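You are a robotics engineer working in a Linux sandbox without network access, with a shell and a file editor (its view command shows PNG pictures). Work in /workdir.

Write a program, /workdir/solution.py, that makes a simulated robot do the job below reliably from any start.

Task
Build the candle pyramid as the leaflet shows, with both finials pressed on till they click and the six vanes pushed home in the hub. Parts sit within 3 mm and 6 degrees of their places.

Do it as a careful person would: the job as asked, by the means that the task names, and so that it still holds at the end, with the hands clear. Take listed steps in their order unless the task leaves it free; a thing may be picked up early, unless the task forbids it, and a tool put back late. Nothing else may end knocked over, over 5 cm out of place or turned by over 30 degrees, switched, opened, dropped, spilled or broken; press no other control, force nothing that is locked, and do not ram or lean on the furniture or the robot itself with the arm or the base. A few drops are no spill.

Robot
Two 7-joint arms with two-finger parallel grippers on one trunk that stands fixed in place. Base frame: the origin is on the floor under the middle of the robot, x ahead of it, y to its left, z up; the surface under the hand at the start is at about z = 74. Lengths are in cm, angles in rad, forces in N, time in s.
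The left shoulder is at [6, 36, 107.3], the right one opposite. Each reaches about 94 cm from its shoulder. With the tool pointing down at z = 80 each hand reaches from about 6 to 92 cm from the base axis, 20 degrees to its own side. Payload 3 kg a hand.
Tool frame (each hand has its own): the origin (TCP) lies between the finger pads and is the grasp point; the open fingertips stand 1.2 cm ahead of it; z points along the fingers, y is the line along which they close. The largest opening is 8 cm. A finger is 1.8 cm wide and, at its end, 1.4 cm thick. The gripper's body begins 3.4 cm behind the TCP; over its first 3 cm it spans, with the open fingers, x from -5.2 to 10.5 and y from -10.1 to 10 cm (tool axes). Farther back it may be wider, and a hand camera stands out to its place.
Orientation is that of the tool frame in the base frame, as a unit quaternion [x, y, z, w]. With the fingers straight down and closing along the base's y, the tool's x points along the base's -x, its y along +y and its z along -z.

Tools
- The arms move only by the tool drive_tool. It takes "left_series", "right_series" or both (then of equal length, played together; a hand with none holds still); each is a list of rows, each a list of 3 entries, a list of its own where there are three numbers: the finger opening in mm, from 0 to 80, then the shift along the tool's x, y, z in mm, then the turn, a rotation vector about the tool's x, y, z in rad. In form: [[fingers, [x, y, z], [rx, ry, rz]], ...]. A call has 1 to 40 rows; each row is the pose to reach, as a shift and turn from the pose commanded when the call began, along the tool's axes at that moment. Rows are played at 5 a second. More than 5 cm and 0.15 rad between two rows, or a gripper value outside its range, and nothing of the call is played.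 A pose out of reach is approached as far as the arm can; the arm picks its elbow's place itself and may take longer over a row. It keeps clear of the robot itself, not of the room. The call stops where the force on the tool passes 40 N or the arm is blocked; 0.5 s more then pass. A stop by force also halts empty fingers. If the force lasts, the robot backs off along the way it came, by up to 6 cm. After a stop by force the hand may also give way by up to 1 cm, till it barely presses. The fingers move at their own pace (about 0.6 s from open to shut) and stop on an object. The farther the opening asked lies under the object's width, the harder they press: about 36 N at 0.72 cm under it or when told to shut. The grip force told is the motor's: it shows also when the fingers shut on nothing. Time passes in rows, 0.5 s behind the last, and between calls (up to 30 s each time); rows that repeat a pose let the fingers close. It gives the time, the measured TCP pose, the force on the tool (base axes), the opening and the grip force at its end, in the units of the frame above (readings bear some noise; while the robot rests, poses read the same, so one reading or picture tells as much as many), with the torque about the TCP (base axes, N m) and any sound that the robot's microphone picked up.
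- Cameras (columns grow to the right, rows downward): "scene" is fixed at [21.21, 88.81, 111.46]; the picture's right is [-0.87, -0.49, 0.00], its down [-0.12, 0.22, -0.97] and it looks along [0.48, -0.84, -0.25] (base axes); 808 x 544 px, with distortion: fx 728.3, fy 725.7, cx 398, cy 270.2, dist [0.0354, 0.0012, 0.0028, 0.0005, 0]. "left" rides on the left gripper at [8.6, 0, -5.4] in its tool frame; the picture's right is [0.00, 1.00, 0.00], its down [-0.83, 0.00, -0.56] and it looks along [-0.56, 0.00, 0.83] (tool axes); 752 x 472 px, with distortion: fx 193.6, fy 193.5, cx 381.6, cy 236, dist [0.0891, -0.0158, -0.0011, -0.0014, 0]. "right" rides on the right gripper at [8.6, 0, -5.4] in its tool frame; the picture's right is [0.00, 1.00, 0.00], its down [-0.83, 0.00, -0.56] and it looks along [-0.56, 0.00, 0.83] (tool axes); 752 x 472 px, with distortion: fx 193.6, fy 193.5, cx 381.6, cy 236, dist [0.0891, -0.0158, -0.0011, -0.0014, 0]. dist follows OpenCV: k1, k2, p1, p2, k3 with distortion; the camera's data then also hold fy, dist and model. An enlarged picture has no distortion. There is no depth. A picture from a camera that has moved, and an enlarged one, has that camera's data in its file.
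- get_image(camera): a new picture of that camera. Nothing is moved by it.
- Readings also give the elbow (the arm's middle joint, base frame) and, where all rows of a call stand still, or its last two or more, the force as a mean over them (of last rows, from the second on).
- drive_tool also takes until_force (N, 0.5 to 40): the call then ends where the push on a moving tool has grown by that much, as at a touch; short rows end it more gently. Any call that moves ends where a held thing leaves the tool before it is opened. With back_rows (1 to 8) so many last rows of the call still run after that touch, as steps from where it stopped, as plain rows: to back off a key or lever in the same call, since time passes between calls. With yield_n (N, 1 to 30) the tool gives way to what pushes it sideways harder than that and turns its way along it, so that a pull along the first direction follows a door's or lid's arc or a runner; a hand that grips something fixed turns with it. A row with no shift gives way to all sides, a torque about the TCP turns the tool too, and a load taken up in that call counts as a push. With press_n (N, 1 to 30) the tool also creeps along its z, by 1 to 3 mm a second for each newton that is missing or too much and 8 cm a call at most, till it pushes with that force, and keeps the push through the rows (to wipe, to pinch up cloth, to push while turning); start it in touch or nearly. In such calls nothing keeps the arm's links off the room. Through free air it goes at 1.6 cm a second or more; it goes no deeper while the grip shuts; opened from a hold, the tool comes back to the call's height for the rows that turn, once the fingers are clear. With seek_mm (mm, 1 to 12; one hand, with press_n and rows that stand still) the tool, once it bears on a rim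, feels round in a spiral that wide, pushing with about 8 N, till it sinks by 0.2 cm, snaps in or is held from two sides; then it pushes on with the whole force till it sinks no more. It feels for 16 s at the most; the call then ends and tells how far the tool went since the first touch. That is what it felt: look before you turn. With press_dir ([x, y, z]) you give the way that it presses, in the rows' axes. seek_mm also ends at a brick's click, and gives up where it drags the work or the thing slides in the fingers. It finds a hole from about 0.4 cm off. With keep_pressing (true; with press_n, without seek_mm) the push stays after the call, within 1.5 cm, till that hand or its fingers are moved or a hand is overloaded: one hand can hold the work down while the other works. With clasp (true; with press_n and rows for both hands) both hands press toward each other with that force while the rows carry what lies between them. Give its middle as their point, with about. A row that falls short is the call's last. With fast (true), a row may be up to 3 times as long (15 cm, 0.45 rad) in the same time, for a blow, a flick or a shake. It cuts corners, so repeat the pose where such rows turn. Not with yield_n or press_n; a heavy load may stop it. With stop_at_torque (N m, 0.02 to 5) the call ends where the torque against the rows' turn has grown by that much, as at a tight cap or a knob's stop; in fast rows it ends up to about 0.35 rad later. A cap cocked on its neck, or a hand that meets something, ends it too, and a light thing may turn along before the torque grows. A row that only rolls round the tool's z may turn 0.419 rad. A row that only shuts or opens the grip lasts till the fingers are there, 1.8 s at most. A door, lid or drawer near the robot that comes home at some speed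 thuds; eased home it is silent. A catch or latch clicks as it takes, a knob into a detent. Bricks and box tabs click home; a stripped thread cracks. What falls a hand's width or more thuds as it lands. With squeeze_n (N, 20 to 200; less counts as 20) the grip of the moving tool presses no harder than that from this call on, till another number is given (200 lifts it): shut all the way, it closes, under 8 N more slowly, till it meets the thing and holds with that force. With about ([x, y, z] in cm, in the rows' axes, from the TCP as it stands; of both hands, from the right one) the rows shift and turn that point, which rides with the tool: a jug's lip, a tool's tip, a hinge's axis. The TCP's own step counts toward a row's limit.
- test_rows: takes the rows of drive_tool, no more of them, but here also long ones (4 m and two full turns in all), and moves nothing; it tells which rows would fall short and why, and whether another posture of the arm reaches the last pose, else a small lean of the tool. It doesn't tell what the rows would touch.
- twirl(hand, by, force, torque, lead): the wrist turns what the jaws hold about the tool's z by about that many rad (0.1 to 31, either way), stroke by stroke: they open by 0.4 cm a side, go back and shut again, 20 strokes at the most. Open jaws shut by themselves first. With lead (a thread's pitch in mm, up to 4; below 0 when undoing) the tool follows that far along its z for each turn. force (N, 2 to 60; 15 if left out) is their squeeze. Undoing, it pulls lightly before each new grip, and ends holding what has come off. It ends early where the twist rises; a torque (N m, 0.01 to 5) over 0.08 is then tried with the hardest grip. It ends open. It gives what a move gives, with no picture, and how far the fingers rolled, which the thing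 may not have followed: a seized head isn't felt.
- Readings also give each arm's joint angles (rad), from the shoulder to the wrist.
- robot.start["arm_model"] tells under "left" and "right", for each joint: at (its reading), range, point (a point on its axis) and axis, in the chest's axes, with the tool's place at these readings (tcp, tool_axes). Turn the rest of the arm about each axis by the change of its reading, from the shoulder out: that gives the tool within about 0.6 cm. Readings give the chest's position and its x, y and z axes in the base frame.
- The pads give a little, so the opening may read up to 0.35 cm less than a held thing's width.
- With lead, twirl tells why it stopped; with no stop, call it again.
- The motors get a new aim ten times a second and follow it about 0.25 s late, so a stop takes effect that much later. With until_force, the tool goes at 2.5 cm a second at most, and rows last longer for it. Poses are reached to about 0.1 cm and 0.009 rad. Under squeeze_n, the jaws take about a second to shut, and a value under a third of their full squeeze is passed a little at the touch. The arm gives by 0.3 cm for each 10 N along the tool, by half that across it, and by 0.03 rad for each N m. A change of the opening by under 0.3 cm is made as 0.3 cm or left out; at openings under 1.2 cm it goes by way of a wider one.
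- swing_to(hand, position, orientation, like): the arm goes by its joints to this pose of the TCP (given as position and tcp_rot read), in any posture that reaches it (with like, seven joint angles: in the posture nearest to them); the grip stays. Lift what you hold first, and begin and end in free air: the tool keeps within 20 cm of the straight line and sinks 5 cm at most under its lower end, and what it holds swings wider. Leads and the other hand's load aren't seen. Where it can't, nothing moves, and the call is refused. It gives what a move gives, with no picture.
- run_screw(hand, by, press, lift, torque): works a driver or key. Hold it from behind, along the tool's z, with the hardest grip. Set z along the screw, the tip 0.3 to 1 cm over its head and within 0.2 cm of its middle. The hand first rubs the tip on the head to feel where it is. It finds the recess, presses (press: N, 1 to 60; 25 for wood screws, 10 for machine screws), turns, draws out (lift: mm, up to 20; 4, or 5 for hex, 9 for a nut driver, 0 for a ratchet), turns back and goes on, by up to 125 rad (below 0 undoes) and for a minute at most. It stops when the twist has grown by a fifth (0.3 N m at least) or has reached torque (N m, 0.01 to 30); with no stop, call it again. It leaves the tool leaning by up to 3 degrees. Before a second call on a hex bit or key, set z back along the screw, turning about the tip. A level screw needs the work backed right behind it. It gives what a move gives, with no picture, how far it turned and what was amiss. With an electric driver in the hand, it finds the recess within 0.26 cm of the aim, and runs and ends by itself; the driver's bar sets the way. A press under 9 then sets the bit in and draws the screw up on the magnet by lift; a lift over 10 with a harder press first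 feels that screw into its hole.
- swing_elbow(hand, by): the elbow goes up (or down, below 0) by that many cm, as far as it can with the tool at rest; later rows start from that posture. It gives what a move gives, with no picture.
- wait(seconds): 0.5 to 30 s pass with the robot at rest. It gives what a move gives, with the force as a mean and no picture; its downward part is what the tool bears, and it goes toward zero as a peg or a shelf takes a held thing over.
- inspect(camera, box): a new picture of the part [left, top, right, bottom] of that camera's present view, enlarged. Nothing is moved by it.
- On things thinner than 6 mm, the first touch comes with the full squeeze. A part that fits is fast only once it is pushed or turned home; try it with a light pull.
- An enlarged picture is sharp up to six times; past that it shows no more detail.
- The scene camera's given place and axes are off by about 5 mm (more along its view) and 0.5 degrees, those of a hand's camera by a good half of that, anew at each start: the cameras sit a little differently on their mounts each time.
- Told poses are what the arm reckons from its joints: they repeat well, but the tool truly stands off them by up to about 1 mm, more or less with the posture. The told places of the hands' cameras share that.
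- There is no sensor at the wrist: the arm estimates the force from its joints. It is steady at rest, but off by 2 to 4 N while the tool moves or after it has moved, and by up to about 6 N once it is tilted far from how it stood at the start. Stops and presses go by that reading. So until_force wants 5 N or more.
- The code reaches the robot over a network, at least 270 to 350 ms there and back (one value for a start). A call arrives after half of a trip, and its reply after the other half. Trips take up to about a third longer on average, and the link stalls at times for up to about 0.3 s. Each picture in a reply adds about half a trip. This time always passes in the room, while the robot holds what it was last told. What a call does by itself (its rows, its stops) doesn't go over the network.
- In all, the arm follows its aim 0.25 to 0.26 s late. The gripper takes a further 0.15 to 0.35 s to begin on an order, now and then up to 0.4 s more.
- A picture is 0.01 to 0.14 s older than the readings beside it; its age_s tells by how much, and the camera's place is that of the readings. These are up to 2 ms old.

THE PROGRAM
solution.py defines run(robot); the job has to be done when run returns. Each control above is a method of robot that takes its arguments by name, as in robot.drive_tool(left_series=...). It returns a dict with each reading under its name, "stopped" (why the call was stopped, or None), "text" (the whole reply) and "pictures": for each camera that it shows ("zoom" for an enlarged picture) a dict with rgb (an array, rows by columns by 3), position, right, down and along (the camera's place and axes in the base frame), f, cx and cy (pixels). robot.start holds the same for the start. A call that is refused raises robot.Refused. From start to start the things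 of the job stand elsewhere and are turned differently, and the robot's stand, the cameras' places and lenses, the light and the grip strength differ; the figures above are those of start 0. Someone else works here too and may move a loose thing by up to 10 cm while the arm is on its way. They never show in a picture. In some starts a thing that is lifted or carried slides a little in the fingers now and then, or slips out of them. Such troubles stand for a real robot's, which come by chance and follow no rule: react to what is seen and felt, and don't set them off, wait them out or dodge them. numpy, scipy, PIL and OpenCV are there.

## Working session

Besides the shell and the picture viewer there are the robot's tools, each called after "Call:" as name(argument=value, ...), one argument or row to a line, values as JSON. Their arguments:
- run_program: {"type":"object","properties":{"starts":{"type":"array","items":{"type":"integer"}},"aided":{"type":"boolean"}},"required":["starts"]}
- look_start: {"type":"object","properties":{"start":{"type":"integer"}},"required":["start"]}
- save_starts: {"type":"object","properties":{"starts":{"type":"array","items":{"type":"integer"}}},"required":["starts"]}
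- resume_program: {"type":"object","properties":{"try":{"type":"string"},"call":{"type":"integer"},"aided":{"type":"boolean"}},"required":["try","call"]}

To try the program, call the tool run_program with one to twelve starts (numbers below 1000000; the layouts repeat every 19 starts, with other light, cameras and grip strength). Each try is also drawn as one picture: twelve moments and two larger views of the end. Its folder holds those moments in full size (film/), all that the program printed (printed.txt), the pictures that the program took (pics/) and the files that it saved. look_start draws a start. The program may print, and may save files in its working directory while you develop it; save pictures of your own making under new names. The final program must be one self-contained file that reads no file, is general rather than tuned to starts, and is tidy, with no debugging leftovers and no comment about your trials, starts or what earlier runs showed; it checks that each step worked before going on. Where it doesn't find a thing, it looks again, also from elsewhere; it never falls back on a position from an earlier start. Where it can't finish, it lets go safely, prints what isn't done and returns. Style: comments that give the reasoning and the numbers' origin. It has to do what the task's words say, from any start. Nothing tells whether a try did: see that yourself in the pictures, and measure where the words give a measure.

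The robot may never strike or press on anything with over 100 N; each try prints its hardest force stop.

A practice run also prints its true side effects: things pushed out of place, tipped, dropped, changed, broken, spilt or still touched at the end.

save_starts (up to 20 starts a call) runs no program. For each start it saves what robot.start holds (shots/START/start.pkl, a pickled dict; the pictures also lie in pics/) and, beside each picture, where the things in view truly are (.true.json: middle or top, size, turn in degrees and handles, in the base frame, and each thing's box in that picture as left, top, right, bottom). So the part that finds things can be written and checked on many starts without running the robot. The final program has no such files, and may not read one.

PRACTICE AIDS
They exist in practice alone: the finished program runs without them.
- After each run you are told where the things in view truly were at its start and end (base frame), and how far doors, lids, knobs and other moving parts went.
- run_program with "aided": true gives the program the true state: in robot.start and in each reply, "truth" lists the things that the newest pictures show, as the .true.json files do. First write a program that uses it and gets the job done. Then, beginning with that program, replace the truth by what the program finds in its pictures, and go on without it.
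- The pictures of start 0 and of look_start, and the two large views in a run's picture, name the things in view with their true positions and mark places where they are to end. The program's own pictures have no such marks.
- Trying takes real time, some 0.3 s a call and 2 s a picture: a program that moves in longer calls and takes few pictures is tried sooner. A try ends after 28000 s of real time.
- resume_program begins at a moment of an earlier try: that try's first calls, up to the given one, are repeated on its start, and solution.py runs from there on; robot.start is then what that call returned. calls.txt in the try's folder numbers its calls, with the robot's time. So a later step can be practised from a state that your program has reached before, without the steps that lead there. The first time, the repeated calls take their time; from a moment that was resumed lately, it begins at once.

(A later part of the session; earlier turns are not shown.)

View /workdir/tmp/a.png

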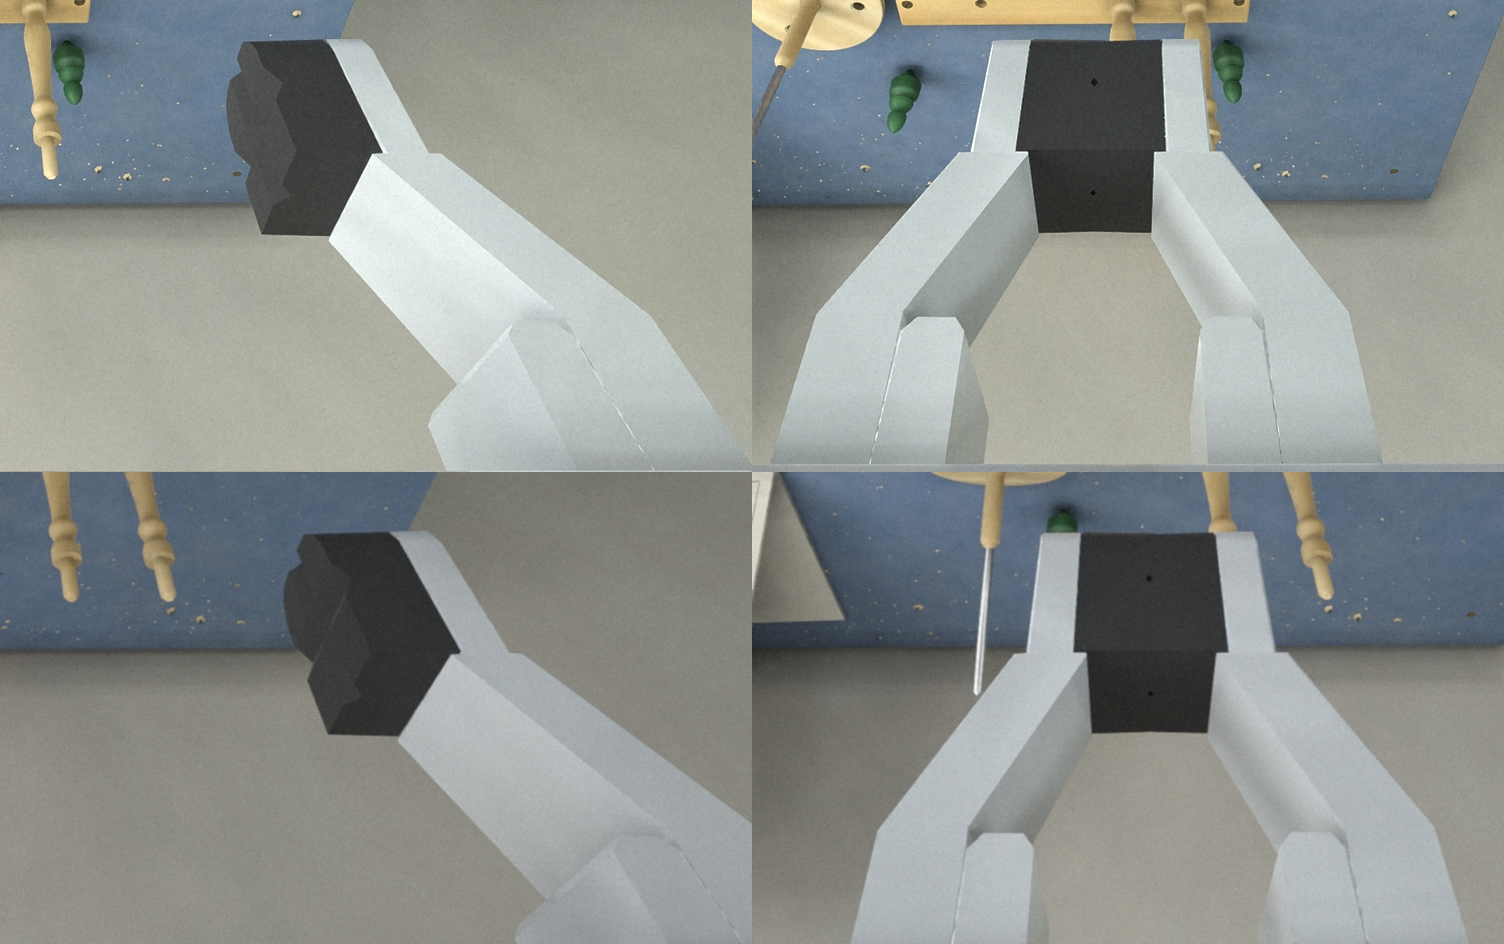

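Call:
run_program(
  starts=[0,1,2,4,5,7,9,10,12,14,17,18],
  aided=true,
)

```text
start 0: the program ran to its end; ended at 44 s after 23 calls; force stops 0; side effects: none; picture: runs/008_start0/film.png
truly, at the start (base frame, cm): candle pyramid base middle [73.0, -0.7, 75.9], turned 95.0 degrees; pyramid turntable middle [75.3, 44.9, 82.3], turned -111.0 degrees; little green tree middle [61.3, 8.9, 75.0], turned 130.0 degrees; little green tree middle [88.6, 4.0, 76.8], turned 38.0 degrees; little green tree middle [89.9, 17.3, 76.8], turned 99.0 degrees; red candle middle [61.4, 33.0, 77.7], turned -90.0 degrees; red candle middle [61.4, 28.0, 77.7], turned -90.0 degrees; red candle middle [61.4, 23.0, 77.7], turned -90.0 degrees; red candle middle [61.4, 18.0, 77.7], turned -90.0 degrees; pale pyramid post middle [78.5, 30.0, 82.5], turned -90.0 degrees; pale pyramid post middle [78.5, 35.0, 82.5], turned -90.0 degrees; pyramid crossbar middle [83.1, -23.9, 74.7], turned 81.0 degrees; fan hub middle [73.5, -24.3, 75.2], turned -92.0 degrees; fan vane middle [63.6, -17.0, 75.4], turned -6.0 degrees; fan vane middle [63.3, -23.0, 75.4], turned 0.0 degrees; fan vane middle [63.6, -27.8, 75.4], turned -5.0 degrees
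truly, at the end (base frame, cm): candle pyramid base middle [73.0, -0.7, 75.9], turned 95.0 degrees; pyramid turntable middle [75.3, 44.9, 82.3], turned -111.0 degrees; little green tree middle [61.3, 8.9, 75.0], turned 130.0 degrees; little green tree middle [88.6, 4.0, 76.8], turned 38.0 degrees; little green tree middle [89.9, 17.3, 76.8], turned 99.0 degrees; red candle middle [61.4, 33.0, 77.7], turned -90.0 degrees; red candle middle [61.4, 28.0, 77.7], turned -90.0 degrees; red candle middle [61.4, 23.0, 77.7], turned -90.0 degrees; red candle middle [61.4, 18.0, 77.7], turned -90.0 degrees; pale pyramid post middle [78.5, 30.0, 82.5], turned -90.0 degrees; pale pyramid post middle [78.5, 35.0, 82.5], turned -90.0 degrees; pyramid crossbar middle [83.1, -23.9, 74.7], turned 81.0 degrees; fan hub middle [73.5, -24.3, 75.2], turned -92.0 degrees; fan vane middle [63.6, -17.0, 75.4], turned -6.0 degrees; fan vane middle [63.3, -23.0, 75.4], turned 0.0 degrees; fan vane middle [63.6, -27.8, 75.4], turned -5.0 degrees

start 1: the program ran to its end; ended at 44 s after 23 calls; force stops 0; side effects: none; picture: runs/008_start1/film.png
truly, at the start (base frame, cm): candle pyramid base middle [79.4, 6.4, 75.9], turned -9.0 degrees; pyramid turntable middle [75.3, 49.6, 82.3], turned -24.0 degrees; little green tree middle [60.4, 13.9, 76.8], turned 136.0 degrees; little green tree middle [77.7, 40.0, 76.8], turned -60.0 degrees; little green tree middle [64.2, 46.9, 76.8], turned 73.0 degrees; red candle middle [66.4, 38.0, 77.7], turned -90.0 degrees; red candle middle [66.4, 33.0, 77.7], turned -90.0 degrees; red candle middle [66.4, 28.0, 77.7], turned -90.0 degrees; red candle middle [66.4, 23.0, 77.7], turned -90.0 degrees; pale pyramid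 post middle [83.5, 35.0, 82.5], turned -90.0 degrees; pale pyramid post middle [83.5, 40.0, 82.5], turned -90.0 degrees; pyramid crossbar middle [81.6, -36.8, 74.7], turned -100.0 degrees; fan hub middle [77.6, -14.6, 75.2], turned -87.0 degrees; fan vane middle [68.3, -13.0, 75.4], turned 0.0 degrees; fan vane middle [68.3, -18.0, 75.4], turned 0.0 degrees; fan vane middle [68.3, -23.0, 75.4], turned 0.0 degrees
truly, at the end (base frame, cm): candle pyramid base middle [79.4, 6.4, 75.9], turned -9.0 degrees; pyramid turntable middle [75.3, 49.6, 82.3], turned -24.0 degrees; little green tree middle [60.4, 13.9, 76.8], turned 136.0 degrees; little green tree middle [77.7, 40.0, 76.8], turned -60.0 degrees; little green tree middle [64.2, 46.9, 76.8], turned 73.0 degrees; red candle middle [66.4, 38.0, 77.7], turned -90.0 degrees; red candle middle [66.4, 33.0, 77.7], turned -90.0 degrees; red candle middle [66.4, 28.0, 77.7], turned -90.0 degrees; red candle middle [66.4, 23.0, 77.7], turned -90.0 degrees; pale pyramid post middle [83.5, 35.0, 82.5], turned -90.0 degrees; pale pyramid post middle [83.5, 40.0, 82.5], turned -90.0 degrees; pyramid crossbar middle [81.6, -36.8, 74.7], turned -100.0 degrees; fan hub middle [77.6, -14.6, 75.2], turned -87.0 degrees; fan vane middle [68.3, -13.0, 75.4], turned 0.0 degrees; fan vane middle [68.3, -18.0, 75.4], turned 0.0 degrees; fan vane middle [68.3, -23.0, 75.4], turned 0.0 degrees

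start 2: the program ran to its end; ended at 46 s after 23 calls; force stops 0; side effects: none; picture: runs/008_start2/film.png
truly, at the start (base frame, cm): candle pyramid base middle [56.8, 1.1, 75.9], turned -79.0 degrees; pyramid turntable middle [61.7, 20.4, 81.9], turned -110.0 degrees; little green tree middle [42.2, 36.9, 76.8], turned 75.0 degrees; little green tree middle [55.5, 40.5, 76.8], turned 101.0 degrees; little green tree middle [42.7, 7.8, 76.8], turned -97.0 degrees; red candle middle [51.4, 33.0, 77.7], turned -90.0 degrees; red candle middle [51.4, 28.0, 77.7], turned -90.0 degrees; red candle middle [51.4, 23.0, 77.7], turned -90.0 degrees; red candle middle [51.4, 18.0, 77.7], turned -90.0 degrees; pale pyramid post middle [68.5, 30.0, 82.5], turned -90.0 degrees; pale pyramid post middle [68.5, 35.0, 82.5], turned -90.0 degrees; pyramid crossbar middle [67.9, -30.2, 74.7], turned 100.0 degrees; fan hub middle [69.8, -15.5, 75.2], turned -100.0 degrees; fan vane middle [53.3, -18.0, 75.4], turned 0.0 degrees; fan vane middle [53.3, -23.0, 75.4], turned 0.0 degrees; fan vane middle [57.2, -28.0, 75.2], turned -4.0 degrees
truly, at the end (base frame, cm): candle pyramid base middle [56.8, 1.1, 75.9], turned -79.0 degrees; pyramid turntable middle [61.7, 20.4, 81.9], turned -110.0 degrees; little green tree middle [42.2, 36.9, 76.8], turned 75.0 degrees; little green tree middle [55.5, 40.5, 76.8], turned 101.0 degrees; little green tree middle [42.7, 7.8, 76.8], turned -97.0 degrees; red candle middle [51.4, 33.0, 77.7], turned -90.0 degrees; red candle middle [51.4, 28.0, 77.7], turned -90.0 degrees; red candle middle [51.4, 23.0, 77.7], turned -90.0 degrees; red candle middle [51.4, 18.0, 77.7], turned -90.0 degrees; pale pyramid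 post middle [68.5, 30.0, 82.5], turned -90.0 degrees; pale pyramid post middle [68.5, 35.0, 82.5], turned -90.0 degrees; pyramid crossbar middle [67.9, -30.2, 74.7], turned 100.0 degrees; fan hub middle [69.8, -15.5, 75.2], turned -100.0 degrees; fan vane middle [53.3, -18.0, 75.4], turned 0.0 degrees; fan vane middle [53.3, -23.0, 75.4], turned 0.0 degrees; fan vane middle [57.2, -28.0, 75.2], turned -4.0 degrees

start 4: the program ran to its end; ended at 45 s after 23 calls; force stops 0; side effects: none; picture: runs/008_start4/film.png
truly, at the start (base frame, cm): candle pyramid base middle [81.1, 3.8, 75.9], turned 99.0 degrees; pyramid turntable middle [93.0, 26.5, 82.3], turned -30.0 degrees; little green tree middle [59.8, 22.9, 76.8], turned -116.0 degrees; little green tree middle [60.2, 1.5, 76.8], turned 32.0 degrees; little green tree middle [76.3, 40.1, 76.8], turned -24.0 degrees; red candle middle [66.4, 33.0, 77.7], turned -90.0 degrees; red candle middle [66.4, 28.0, 77.7], turned -90.0 degrees; red candle middle [66.4, 23.0, 77.7], turned -90.0 degrees; red candle middle [66.4, 18.0, 77.7], turned -90.0 degrees; pale pyramid post middle [83.5, 30.0, 82.5], turned -90.0 degrees; pale pyramid post middle [83.5, 35.0, 82.5], turned -90.0 degrees; pyramid crossbar middle [83.9, -46.8, 74.7], turned 67.0 degrees; fan hub middle [79.2, -16.1, 75.2], turned -70.0 degrees; fan vane middle [68.3, -18.0, 75.4], turned 0.0 degrees; fan vane middle [68.3, -23.0, 75.4], turned 0.0 degrees; fan vane middle [68.3, -28.0, 75.4], turned 0.0 degrees
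truly, at the end (base frame, cm): candle pyramid base middle [81.1, 3.8, 75.9], turned 99.0 degrees; pyramid turntable middle [93.0, 26.5, 82.3], turned -30.0 degrees; little green tree middle [59.8, 22.9, 76.8], turned -116.0 degrees; little green tree middle [60.2, 1.5, 76.8], turned 32.0 degrees; little green tree middle [76.3, 40.1, 76.8], turned -24.0 degrees; red candle middle [66.4, 33.0, 77.7], turned -90.0 degrees; red candle middle [66.4, 28.0, 77.7], turned -90.0 degrees; red candle middle [66.4, 23.0, 77.7], turned -90.0 degrees; red candle middle [66.4, 18.0, 77.7], turned -90.0 degrees; pale pyramid post middle [83.5, 30.0, 82.5], turned -90.0 degrees; pale pyramid post middle [83.5, 35.0, 82.5], turned -90.0 degrees; pyramid crossbar middle [83.9, -46.8, 74.7], turned 67.0 degrees; fan hub middle [79.2, -16.1, 75.2], turned -70.0 degrees; fan vane middle [68.3, -18.0, 75.4], turned 0.0 degrees; fan vane middle [68.3, -23.0, 75.4], turned 0.0 degrees; fan vane middle [68.3, -28.0, 75.4], turned 0.0 degrees

start 5: the program ran to its end; ended at 45 s after 23 calls; force stops 0; side effects: none; picture: runs/008_start5/film.png
truly, at the start (base frame, cm): candle pyramid base middle [80.5, 17.7, 75.9], turned -33.0 degrees; pyramid turntable middle [55.7, 49.0, 82.3], turned 110.0 degrees; little green tree middle [73.6, 40.7, 76.8], turned 3.0 degrees; little green tree middle [42.8, 9.5, 76.8], turned -140.0 degrees; little green tree middle [52.1, 13.3, 75.0], turned 138.0 degrees; red candle middle [51.4, 38.0, 77.7], turned -90.0 degrees; red candle middle [51.4, 33.0, 77.7], turned -90.0 degrees; red candle middle [51.4, 28.0, 77.7], turned -90.0 degrees; red candle middle [51.4, 23.0, 77.7], turned -90.0 degrees; pale pyramid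 post middle [68.5, 35.0, 82.5], turned -90.0 degrees; pale pyramid post middle [68.5, 40.0, 82.5], turned -90.0 degrees; pyramid crossbar middle [67.3, -38.2, 74.7], turned 39.0 degrees; fan hub middle [68.0, -10.0, 75.2], turned -88.0 degrees; fan vane middle [53.3, -13.0, 75.4], turned 0.0 degrees; fan vane middle [53.8, -17.8, 75.4], turned 3.0 degrees; fan vane middle [53.3, -23.0, 75.4], turned 0.0 degrees
truly, at the end (base frame, cm): candle pyramid base middle [80.5, 17.7, 75.9], turned -33.0 degrees; pyramid turntable middle [55.7, 49.0, 82.3], turned 110.0 degrees; little green tree middle [73.6, 40.7, 76.8], turned 3.0 degrees; little green tree middle [42.8, 9.5, 76.8], turned -140.0 degrees; little green tree middle [52.1, 13.3, 75.0], turned 138.0 degrees; red candle middle [51.4, 38.0, 77.7], turned -90.0 degrees; red candle middle [51.4, 33.0, 77.7], turned -90.0 degrees; red candle middle [51.4, 28.0, 77.7], turned -90.0 degrees; red candle middle [51.4, 23.0, 77.7], turned -90.0 degrees; pale pyramid post middle [68.5, 35.0, 82.5], turned -90.0 degrees; pale pyramid post middle [68.5, 40.0, 82.5], turned -90.0 degrees; pyramid crossbar middle [67.3, -38.2, 74.7], turned 39.0 degrees; fan hub middle [68.0, -10.0, 75.2], turned -88.0 degrees; fan vane middle [53.3, -13.0, 75.4], turned 0.0 degrees; fan vane middle [53.8, -17.8, 75.4], turned 3.0 degrees; fan vane middle [53.3, -23.0, 75.4], turned 0.0 degrees

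start 7: the program ran to its end; ended at 45 s after 23 calls; force stops 0; side effects: none; picture: runs/008_start7/film.png
truly, at the start (base frame, cm): candle pyramid base middle [71.3, -3.0, 75.9], turned 80.0 degrees; pyramid turntable middle [90.3, -1.3, 82.3], turned 77.0 degrees; little green tree middle [60.0, 25.3, 76.8], turned -108.0 degrees; little green tree middle [68.7, 38.2, 76.8], turned -163.0 degrees; little green tree middle [57.2, 5.6, 76.8], turned -151.0 degrees; red candle middle [66.4, 28.0, 77.7], turned -90.0 degrees; red candle middle [66.4, 23.0, 77.7], turned -90.0 degrees; red candle middle [66.4, 18.0, 77.7], turned -90.0 degrees; red candle middle [66.4, 13.0, 77.7], turned -90.0 degrees; pale pyramid post middle [83.5, 25.0, 82.5], turned -90.0 degrees; pale pyramid post middle [83.5, 30.0, 82.5], turned -90.0 degrees; pyramid crossbar middle [82.9, -49.1, 74.7], turned -102.0 degrees; fan hub middle [79.8, -29.3, 75.2], turned -113.0 degrees; fan vane middle [68.5, -22.4, 75.4], turned 4.0 degrees; fan vane middle [68.3, -28.0, 75.4], turned 0.0 degrees; fan vane middle [68.3, -33.0, 75.4], turned 0.0 degrees
truly, at the end (base frame, cm): candle pyramid base middle [71.3, -3.0, 75.9], turned 80.0 degrees; pyramid turntable middle [90.3, -1.3, 82.3], turned 77.0 degrees; little green tree middle [60.0, 25.3, 76.8], turned -108.0 degrees; little green tree middle [68.7, 38.2, 76.8], turned -163.0 degrees; little green tree middle [57.2, 5.6, 76.8], turned -151.0 degrees; red candle middle [66.4, 28.0, 77.7], turned -90.0 degrees; red candle middle [66.4, 23.0, 77.7], turned -90.0 degrees; red candle middle [66.4, 18.0, 77.7], turned -90.0 degrees; red candle middle [66.4, 13.0, 77.7], turned -90.0 degrees; pale pyramid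 post middle [83.5, 25.0, 82.5], turned -90.0 degrees; pale pyramid post middle [83.5, 30.0, 82.5], turned -90.0 degrees; pyramid crossbar middle [82.9, -49.1, 74.7], turned -102.0 degrees; fan hub middle [79.8, -29.3, 75.2], turned -113.0 degrees; fan vane middle [68.5, -22.4, 75.4], turned 4.0 degrees; fan vane middle [68.3, -28.0, 75.4], turned 0.0 degrees; fan vane middle [68.3, -33.0, 75.4], turned 0.0 degrees

start 9: the program ran to its end; ended at 45 s after 23 calls; force stops 0; side effects: none; picture: runs/008_start9/film.png
truly, at the start (base frame, cm): candle pyramid base middle [70.2, 2.1, 75.9], turned -9.0 degrees; pyramid turntable middle [85.2, 26.6, 82.3], turned 10.0 degrees; little green tree middle [71.6, 45.8, 76.8], turned -143.0 degrees; little green tree middle [50.1, 33.2, 76.8], turned 140.0 degrees; little green tree middle [48.8, 3.2, 76.8], turned 112.0 degrees; red candle middle [56.4, 38.0, 77.7], turned -90.0 degrees; red candle middle [56.4, 33.0, 77.7], turned -90.0 degrees; red candle middle [56.4, 28.0, 77.7], turned -90.0 degrees; red candle middle [56.4, 23.0, 77.7], turned -90.0 degrees; pale pyramid post middle [73.5, 35.0, 82.5], turned -90.0 degrees; pale pyramid post middle [73.5, 40.0, 82.5], turned -90.0 degrees; pyramid crossbar middle [76.5, -32.5, 74.7], turned -86.0 degrees; fan hub middle [69.2, -14.9, 75.2], turned -86.0 degrees; fan vane middle [58.3, -13.0, 75.4], turned 0.0 degrees; fan vane middle [58.3, -18.0, 75.4], turned 0.0 degrees; fan vane middle [58.3, -23.0, 75.4], turned 0.0 degrees
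truly, at the end (base frame, cm): candle pyramid base middle [70.2, 2.1, 75.9], turned -9.0 degrees; pyramid turntable middle [85.2, 26.6, 82.3], turned 10.0 degrees; little green tree middle [71.6, 45.8, 76.8], turned -143.0 degrees; little green tree middle [50.1, 33.2, 76.8], turned 140.0 degrees; little green tree middle [48.8, 3.2, 76.8], turned 112.0 degrees; red candle middle [56.4, 38.0, 77.7], turned -90.0 degrees; red candle middle [56.4, 33.0, 77.7], turned -90.0 degrees; red candle middle [56.4, 28.0, 77.7], turned -90.0 degrees; red candle middle [56.4, 23.0, 77.7], turned -90.0 degrees; pale pyramid post middle [73.5, 35.0, 82.5], turned -90.0 degrees; pale pyramid post middle [73.5, 40.0, 82.5], turned -90.0 degrees; pyramid crossbar middle [76.5, -32.5, 74.7], turned -86.0 degrees; fan hub middle [69.2, -14.9, 75.2], turned -86.0 degrees; fan vane middle [58.3, -13.0, 75.4], turned 0.0 degrees; fan vane middle [58.3, -18.0, 75.4], turned 0.0 degrees; fan vane middle [58.3, -23.0, 75.4], turned 0.0 degrees

start 10: the program ran to its end; ended at 43 s after 23 calls; force stops 0; side effects: none; picture: runs/008_start10/film.png
truly, at the start (base frame, cm): candle pyramid base middle [65.4, 5.3, 75.9], turned -95.0 degrees; pyramid turntable middle [80.1, 25.7, 81.9], turned 141.0 degrees; little green tree middle [68.3, 33.8, 75.0], turned 65.0 degrees; little green tree middle [51.4, 0.9, 76.8], turned -137.0 degrees; little green tree middle [80.5, 15.5, 76.8], turned 10.0 degrees; red candle middle [56.4, 38.0, 77.7], turned -90.0 degrees; red candle middle [56.4, 33.0, 77.7], turned -90.0 degrees; red candle middle [56.4, 28.0, 77.7], turned -90.0 degrees; red candle middle [56.4, 23.0, 77.7], turned -90.0 degrees; pale pyramid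 post middle [73.5, 35.0, 82.5], turned -90.0 degrees; pale pyramid post middle [73.5, 40.0, 82.5], turned -90.0 degrees; pyramid crossbar middle [73.3, -32.1, 74.7], turned 162.0 degrees; fan hub middle [77.9, -11.3, 75.2], turned -83.0 degrees; fan vane middle [58.6, -12.2, 75.4], turned 6.0 degrees; fan vane middle [58.8, -17.6, 75.4], turned 4.0 degrees; fan vane middle [58.3, -23.0, 75.4], turned 0.0 degrees
truly, at the end (base frame, cm): candle pyramid base middle [65.4, 5.3, 75.9], turned -95.0 degrees; pyramid turntable middle [80.1, 25.7, 81.9], turned 141.0 degrees; little green tree middle [68.3, 33.8, 75.0], turned 65.0 degrees; little green tree middle [51.4, 0.9, 76.8], turned -137.0 degrees; little green tree middle [80.5, 15.5, 76.8], turned 10.0 degrees; red candle middle [56.4, 38.0, 77.7], turned -90.0 degrees; red candle middle [56.4, 33.0, 77.7], turned -90.0 degrees; red candle middle [56.4, 28.0, 77.7], turned -90.0 degrees; red candle middle [56.4, 23.0, 77.7], turned -90.0 degrees; pale pyramid post middle [73.5, 35.0, 82.5], turned -90.0 degrees; pale pyramid post middle [73.5, 40.0, 82.5], turned -90.0 degrees; pyramid crossbar middle [73.3, -32.1, 74.7], turned 162.0 degrees; fan hub middle [77.9, -11.3, 75.2], turned -83.0 degrees; fan vane middle [58.6, -12.2, 75.4], turned 6.0 degrees; fan vane middle [58.8, -17.6, 75.4], turned 4.0 degrees; fan vane middle [58.3, -23.0, 75.4], turned 0.0 degrees

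start 12: the program ran to its end; ended at 44 s after 23 calls; force stops 0; side effects: none; picture: runs/008_start12/film.png
truly, at the start (base frame, cm): candle pyramid base middle [65.1, -5.2, 75.9], turned -52.0 degrees; pyramid turntable middle [49.0, 21.2, 82.3], turned 2.0 degrees; little green tree middle [57.8, 41.2, 75.0], turned -16.0 degrees; little green tree middle [78.0, 25.3, 76.8], turned 90.0 degrees; little green tree middle [81.5, 15.3, 76.8], turned -105.0 degrees; red candle middle [56.4, 28.0, 77.7], turned -90.0 degrees; red candle middle [56.4, 23.0, 77.7], turned -90.0 degrees; red candle middle [56.4, 18.0, 77.7], turned -90.0 degrees; red candle middle [56.4, 13.0, 77.7], turned -90.0 degrees; pale pyramid post middle [73.5, 25.0, 82.5], turned -90.0 degrees; pale pyramid post middle [73.5, 30.0, 82.5], turned -90.0 degrees; pyramid crossbar middle [72.8, -47.7, 74.7], turned 54.0 degrees; fan hub middle [73.6, -23.6, 75.2], turned -78.0 degrees; fan vane middle [58.3, -23.0, 75.4], turned 0.0 degrees; fan vane middle [58.3, -28.0, 75.4], turned 0.0 degrees; fan vane middle [58.5, -33.0, 75.4], turned -5.0 degrees
truly, at the end (base frame, cm): candle pyramid base middle [65.1, -5.2, 75.9], turned -52.0 degrees; pyramid turntable middle [49.0, 21.2, 82.3], turned 2.0 degrees; little green tree middle [57.8, 41.2, 75.0], turned -16.0 degrees; little green tree middle [78.0, 25.3, 76.8], turned 90.0 degrees; little green tree middle [81.5, 15.3, 76.8], turned -105.0 degrees; red candle middle [56.4, 28.0, 77.7], turned -90.0 degrees; red candle middle [56.4, 23.0, 77.7], turned -90.0 degrees; red candle middle [56.4, 18.0, 77.7], turned -90.0 degrees; red candle middle [56.4, 13.0, 77.7], turned -90.0 degrees; pale pyramid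 post middle [73.5, 25.0, 82.5], turned -90.0 degrees; pale pyramid post middle [73.5, 30.0, 82.5], turned -90.0 degrees; pyramid crossbar middle [72.8, -47.7, 74.7], turned 54.0 degrees; fan hub middle [73.6, -23.6, 75.2], turned -78.0 degrees; fan vane middle [58.3, -23.0, 75.4], turned 0.0 degrees; fan vane middle [58.3, -28.0, 75.4], turned 0.0 degrees; fan vane middle [58.5, -33.0, 75.4], turned -5.0 degrees

start 14: the program ran to its end; ended at 43 s after 23 calls; force stops 0; side effects: none; picture: runs/008_start14/film.png
truly, at the start (base frame, cm): candle pyramid base middle [69.4, 9.4, 75.9], turned -94.0 degrees; pyramid turntable middle [87.6, 36.7, 82.3], turned 113.0 degrees; little green tree middle [53.8, 8.7, 76.8], turned 98.0 degrees; little green tree middle [85.1, 6.1, 76.8], turned 92.0 degrees; little green tree middle [55.7, 16.4, 76.8], turned 155.0 degrees; red candle middle [61.4, 38.0, 77.7], turned -90.0 degrees; red candle middle [61.4, 33.0, 77.7], turned -90.0 degrees; red candle middle [61.4, 28.0, 77.7], turned -90.0 degrees; red candle middle [61.4, 23.0, 77.7], turned -90.0 degrees; pale pyramid post middle [78.5, 35.0, 82.5], turned -90.0 degrees; pale pyramid post middle [78.5, 40.0, 82.5], turned -90.0 degrees; pyramid crossbar middle [78.7, -41.8, 74.7], turned 0.0 degrees; fan hub middle [80.8, -18.9, 75.2], turned -97.0 degrees; fan vane middle [63.3, -13.0, 75.4], turned 0.0 degrees; fan vane middle [63.3, -18.0, 75.4], turned 0.0 degrees; fan vane middle [63.3, -23.0, 75.4], turned 0.0 degrees
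truly, at the end (base frame, cm): candle pyramid base middle [69.4, 9.4, 75.9], turned -94.0 degrees; pyramid turntable middle [87.6, 36.7, 82.3], turned 113.0 degrees; little green tree middle [53.8, 8.7, 76.8], turned 98.0 degrees; little green tree middle [85.1, 6.1, 76.8], turned 92.0 degrees; little green tree middle [55.7, 16.4, 76.8], turned 155.0 degrees; red candle middle [61.4, 38.0, 77.7], turned -90.0 degrees; red candle middle [61.4, 33.0, 77.7], turned -90.0 degrees; red candle middle [61.4, 28.0, 77.7], turned -90.0 degrees; red candle middle [61.4, 23.0, 77.7], turned -90.0 degrees; pale pyramid post middle [78.5, 35.0, 82.5], turned -90.0 degrees; pale pyramid post middle [78.5, 40.0, 82.5], turned -90.0 degrees; pyramid crossbar middle [78.7, -41.8, 74.7], turned 0.0 degrees; fan hub middle [80.8, -18.9, 75.2], turned -97.0 degrees; fan vane middle [63.3, -13.0, 75.4], turned 0.0 degrees; fan vane middle [63.3, -18.0, 75.4], turned 0.0 degrees; fan vane middle [63.3, -23.0, 75.4], turned 0.0 degrees

start 17: the program ran to its end; ended at 43 s after 23 calls; force stops 0; side effects: none; picture: runs/008_start17/film.png
truly, at the start (base frame, cm): candle pyramid base middle [59.5, 0.6, 75.9], turned 98.0 degrees; pyramid turntable middle [50.0, 47.7, 81.8], turned 175.0 degrees; little green tree middle [61.0, 16.1, 76.8], turned 143.0 degrees; little green tree middle [66.0, 38.6, 76.8], turned 149.0 degrees; little green tree middle [80.5, 7.3, 76.8], turned 94.0 degrees; red candle middle [56.4, 38.0, 77.7], turned -90.0 degrees; red candle middle [56.4, 33.0, 77.7], turned -90.0 degrees; red candle middle [56.4, 28.0, 77.7], turned -90.0 degrees; red candle middle [56.4, 23.0, 77.7], turned -90.0 degrees; pale pyramid post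 middle [73.5, 35.0, 82.5], turned -90.0 degrees; pale pyramid post middle [73.5, 40.0, 82.5], turned -90.0 degrees; pyramid crossbar middle [73.2, -40.9, 74.7], turned -97.0 degrees; fan hub middle [72.3, -17.9, 75.2], turned -84.0 degrees; fan vane middle [58.3, -13.0, 75.4], turned 0.0 degrees; fan vane middle [58.3, -18.0, 75.4], turned 0.0 degrees; fan vane middle [58.3, -23.0, 75.4], turned 0.0 degrees
truly, at the end (base frame, cm): candle pyramid base middle [59.5, 0.6, 75.9], turned 98.0 degrees; pyramid turntable middle [48.4, 48.5, 81.8], turned 176.0 degrees; little green tree middle [61.0, 16.1, 76.8], turned 143.0 degrees; little green tree middle [66.0, 38.6, 76.8], turned 149.0 degrees; little green tree middle [80.5, 7.3, 76.8], turned 94.0 degrees; red candle middle [56.4, 38.0, 77.7], turned -90.0 degrees; red candle middle [56.4, 33.0, 77.7], turned -90.0 degrees; red candle middle [56.4, 28.0, 77.7], turned -90.0 degrees; red candle middle [56.4, 23.0, 77.7], turned -90.0 degrees; pale pyramid post middle [73.5, 35.0, 82.5], turned -90.0 degrees; pale pyramid post middle [73.5, 40.0, 82.5], turned -90.0 degrees; pyramid crossbar middle [73.2, -40.9, 74.7], turned -97.0 degrees; fan hub middle [72.3, -17.9, 75.2], turned -84.0 degrees; fan vane middle [58.3, -13.0, 75.4], turned 0.0 degrees; fan vane middle [58.3, -18.0, 75.4], turned 0.0 degrees; fan vane middle [58.3, -23.0, 75.4], turned 0.0 degrees

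start 18: the program ran to its end; ended at 43 s after 23 calls; force stops 0; side effects: none; picture: runs/008_start18/film.png
truly, at the start (base frame, cm): candle pyramid base middle [58.8, 4.9, 75.9], turned -174.0 degrees; pyramid turntable middle [63.6, 26.8, 81.8], turned 79.0 degrees; little green tree middle [63.4, 46.9, 76.8], turned -95.0 degrees; little green tree middle [44.5, 38.3, 76.8], turned -2.0 degrees; little green tree middle [75.0, 34.3, 76.8], turned -120.0 degrees; red candle middle [51.4, 38.0, 77.7], turned -90.0 degrees; red candle middle [51.4, 33.0, 77.7], turned -90.0 degrees; red candle middle [51.4, 28.0, 77.7], turned -90.0 degrees; red candle middle [51.4, 23.0, 77.7], turned -90.0 degrees; pale pyramid post middle [68.5, 35.0, 82.5], turned -90.0 degrees; pale pyramid post middle [68.5, 40.0, 82.5], turned -90.0 degrees; pyramid crossbar middle [71.2, -32.7, 74.7], turned -103.0 degrees; fan hub middle [64.0, -13.9, 75.2], turned -102.0 degrees; fan vane middle [53.3, -13.0, 75.4], turned 0.0 degrees; fan vane middle [53.3, -18.0, 75.4], turned 0.0 degrees; fan vane middle [53.3, -23.0, 75.4], turned 0.0 degrees
truly, at the end (base frame, cm): candle pyramid base middle [58.8, 4.9, 75.9], turned -174.0 degrees; pyramid turntable middle [63.6, 26.8, 81.8], turned 79.0 degrees; little green tree middle [63.4, 46.9, 76.8], turned -95.0 degrees; little green tree middle [44.5, 38.3, 76.8], turned -2.0 degrees; little green tree middle [75.0, 34.3, 76.8], turned -120.0 degrees; red candle middle [51.4, 38.0, 77.7], turned -90.0 degrees; red candle middle [51.4, 33.0, 77.7], turned -90.0 degrees; red candle middle [51.4, 28.0, 77.7], turned -90.0 degrees; red candle middle [51.4, 23.0, 77.7], turned -90.0 degrees; pale pyramid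 post middle [68.5, 35.0, 82.5], turned -90.0 degrees; pale pyramid post middle [68.5, 40.0, 82.5], turned -90.0 degrees; pyramid crossbar middle [71.2, -32.7, 74.7], turned -103.0 degrees; fan hub middle [64.0, -13.9, 75.2], turned -102.0 degrees; fan vane middle [53.3, -13.0, 75.4], turned 0.0 degrees; fan vane middle [53.3, -18.0, 75.4], turned 0.0 degrees; fan vane middle [53.3, -23.0, 75.4], turned 0.0 degrees
```

```bash
cd /workdir; ls; wc -l *.py
```

```text
ba1.py
dv.py
e1.py
e2.py
e3.py
e4.py
e5.py
kin0.py
kin1.py
lib0.py
montage.py
pics
rect.py
runs
shots
solution.py
start0
tmp
   83 ba1.py
   35 dv.py
   22 e1.py
   29 e2.py
   40 e3.py
   22 e4.py
   21 e5.py
   10 kin0.py
   44 kin1.py
   41 lib0.py
   11 montage.py
    9 rect.py
  106 solution.py
  473 total
```

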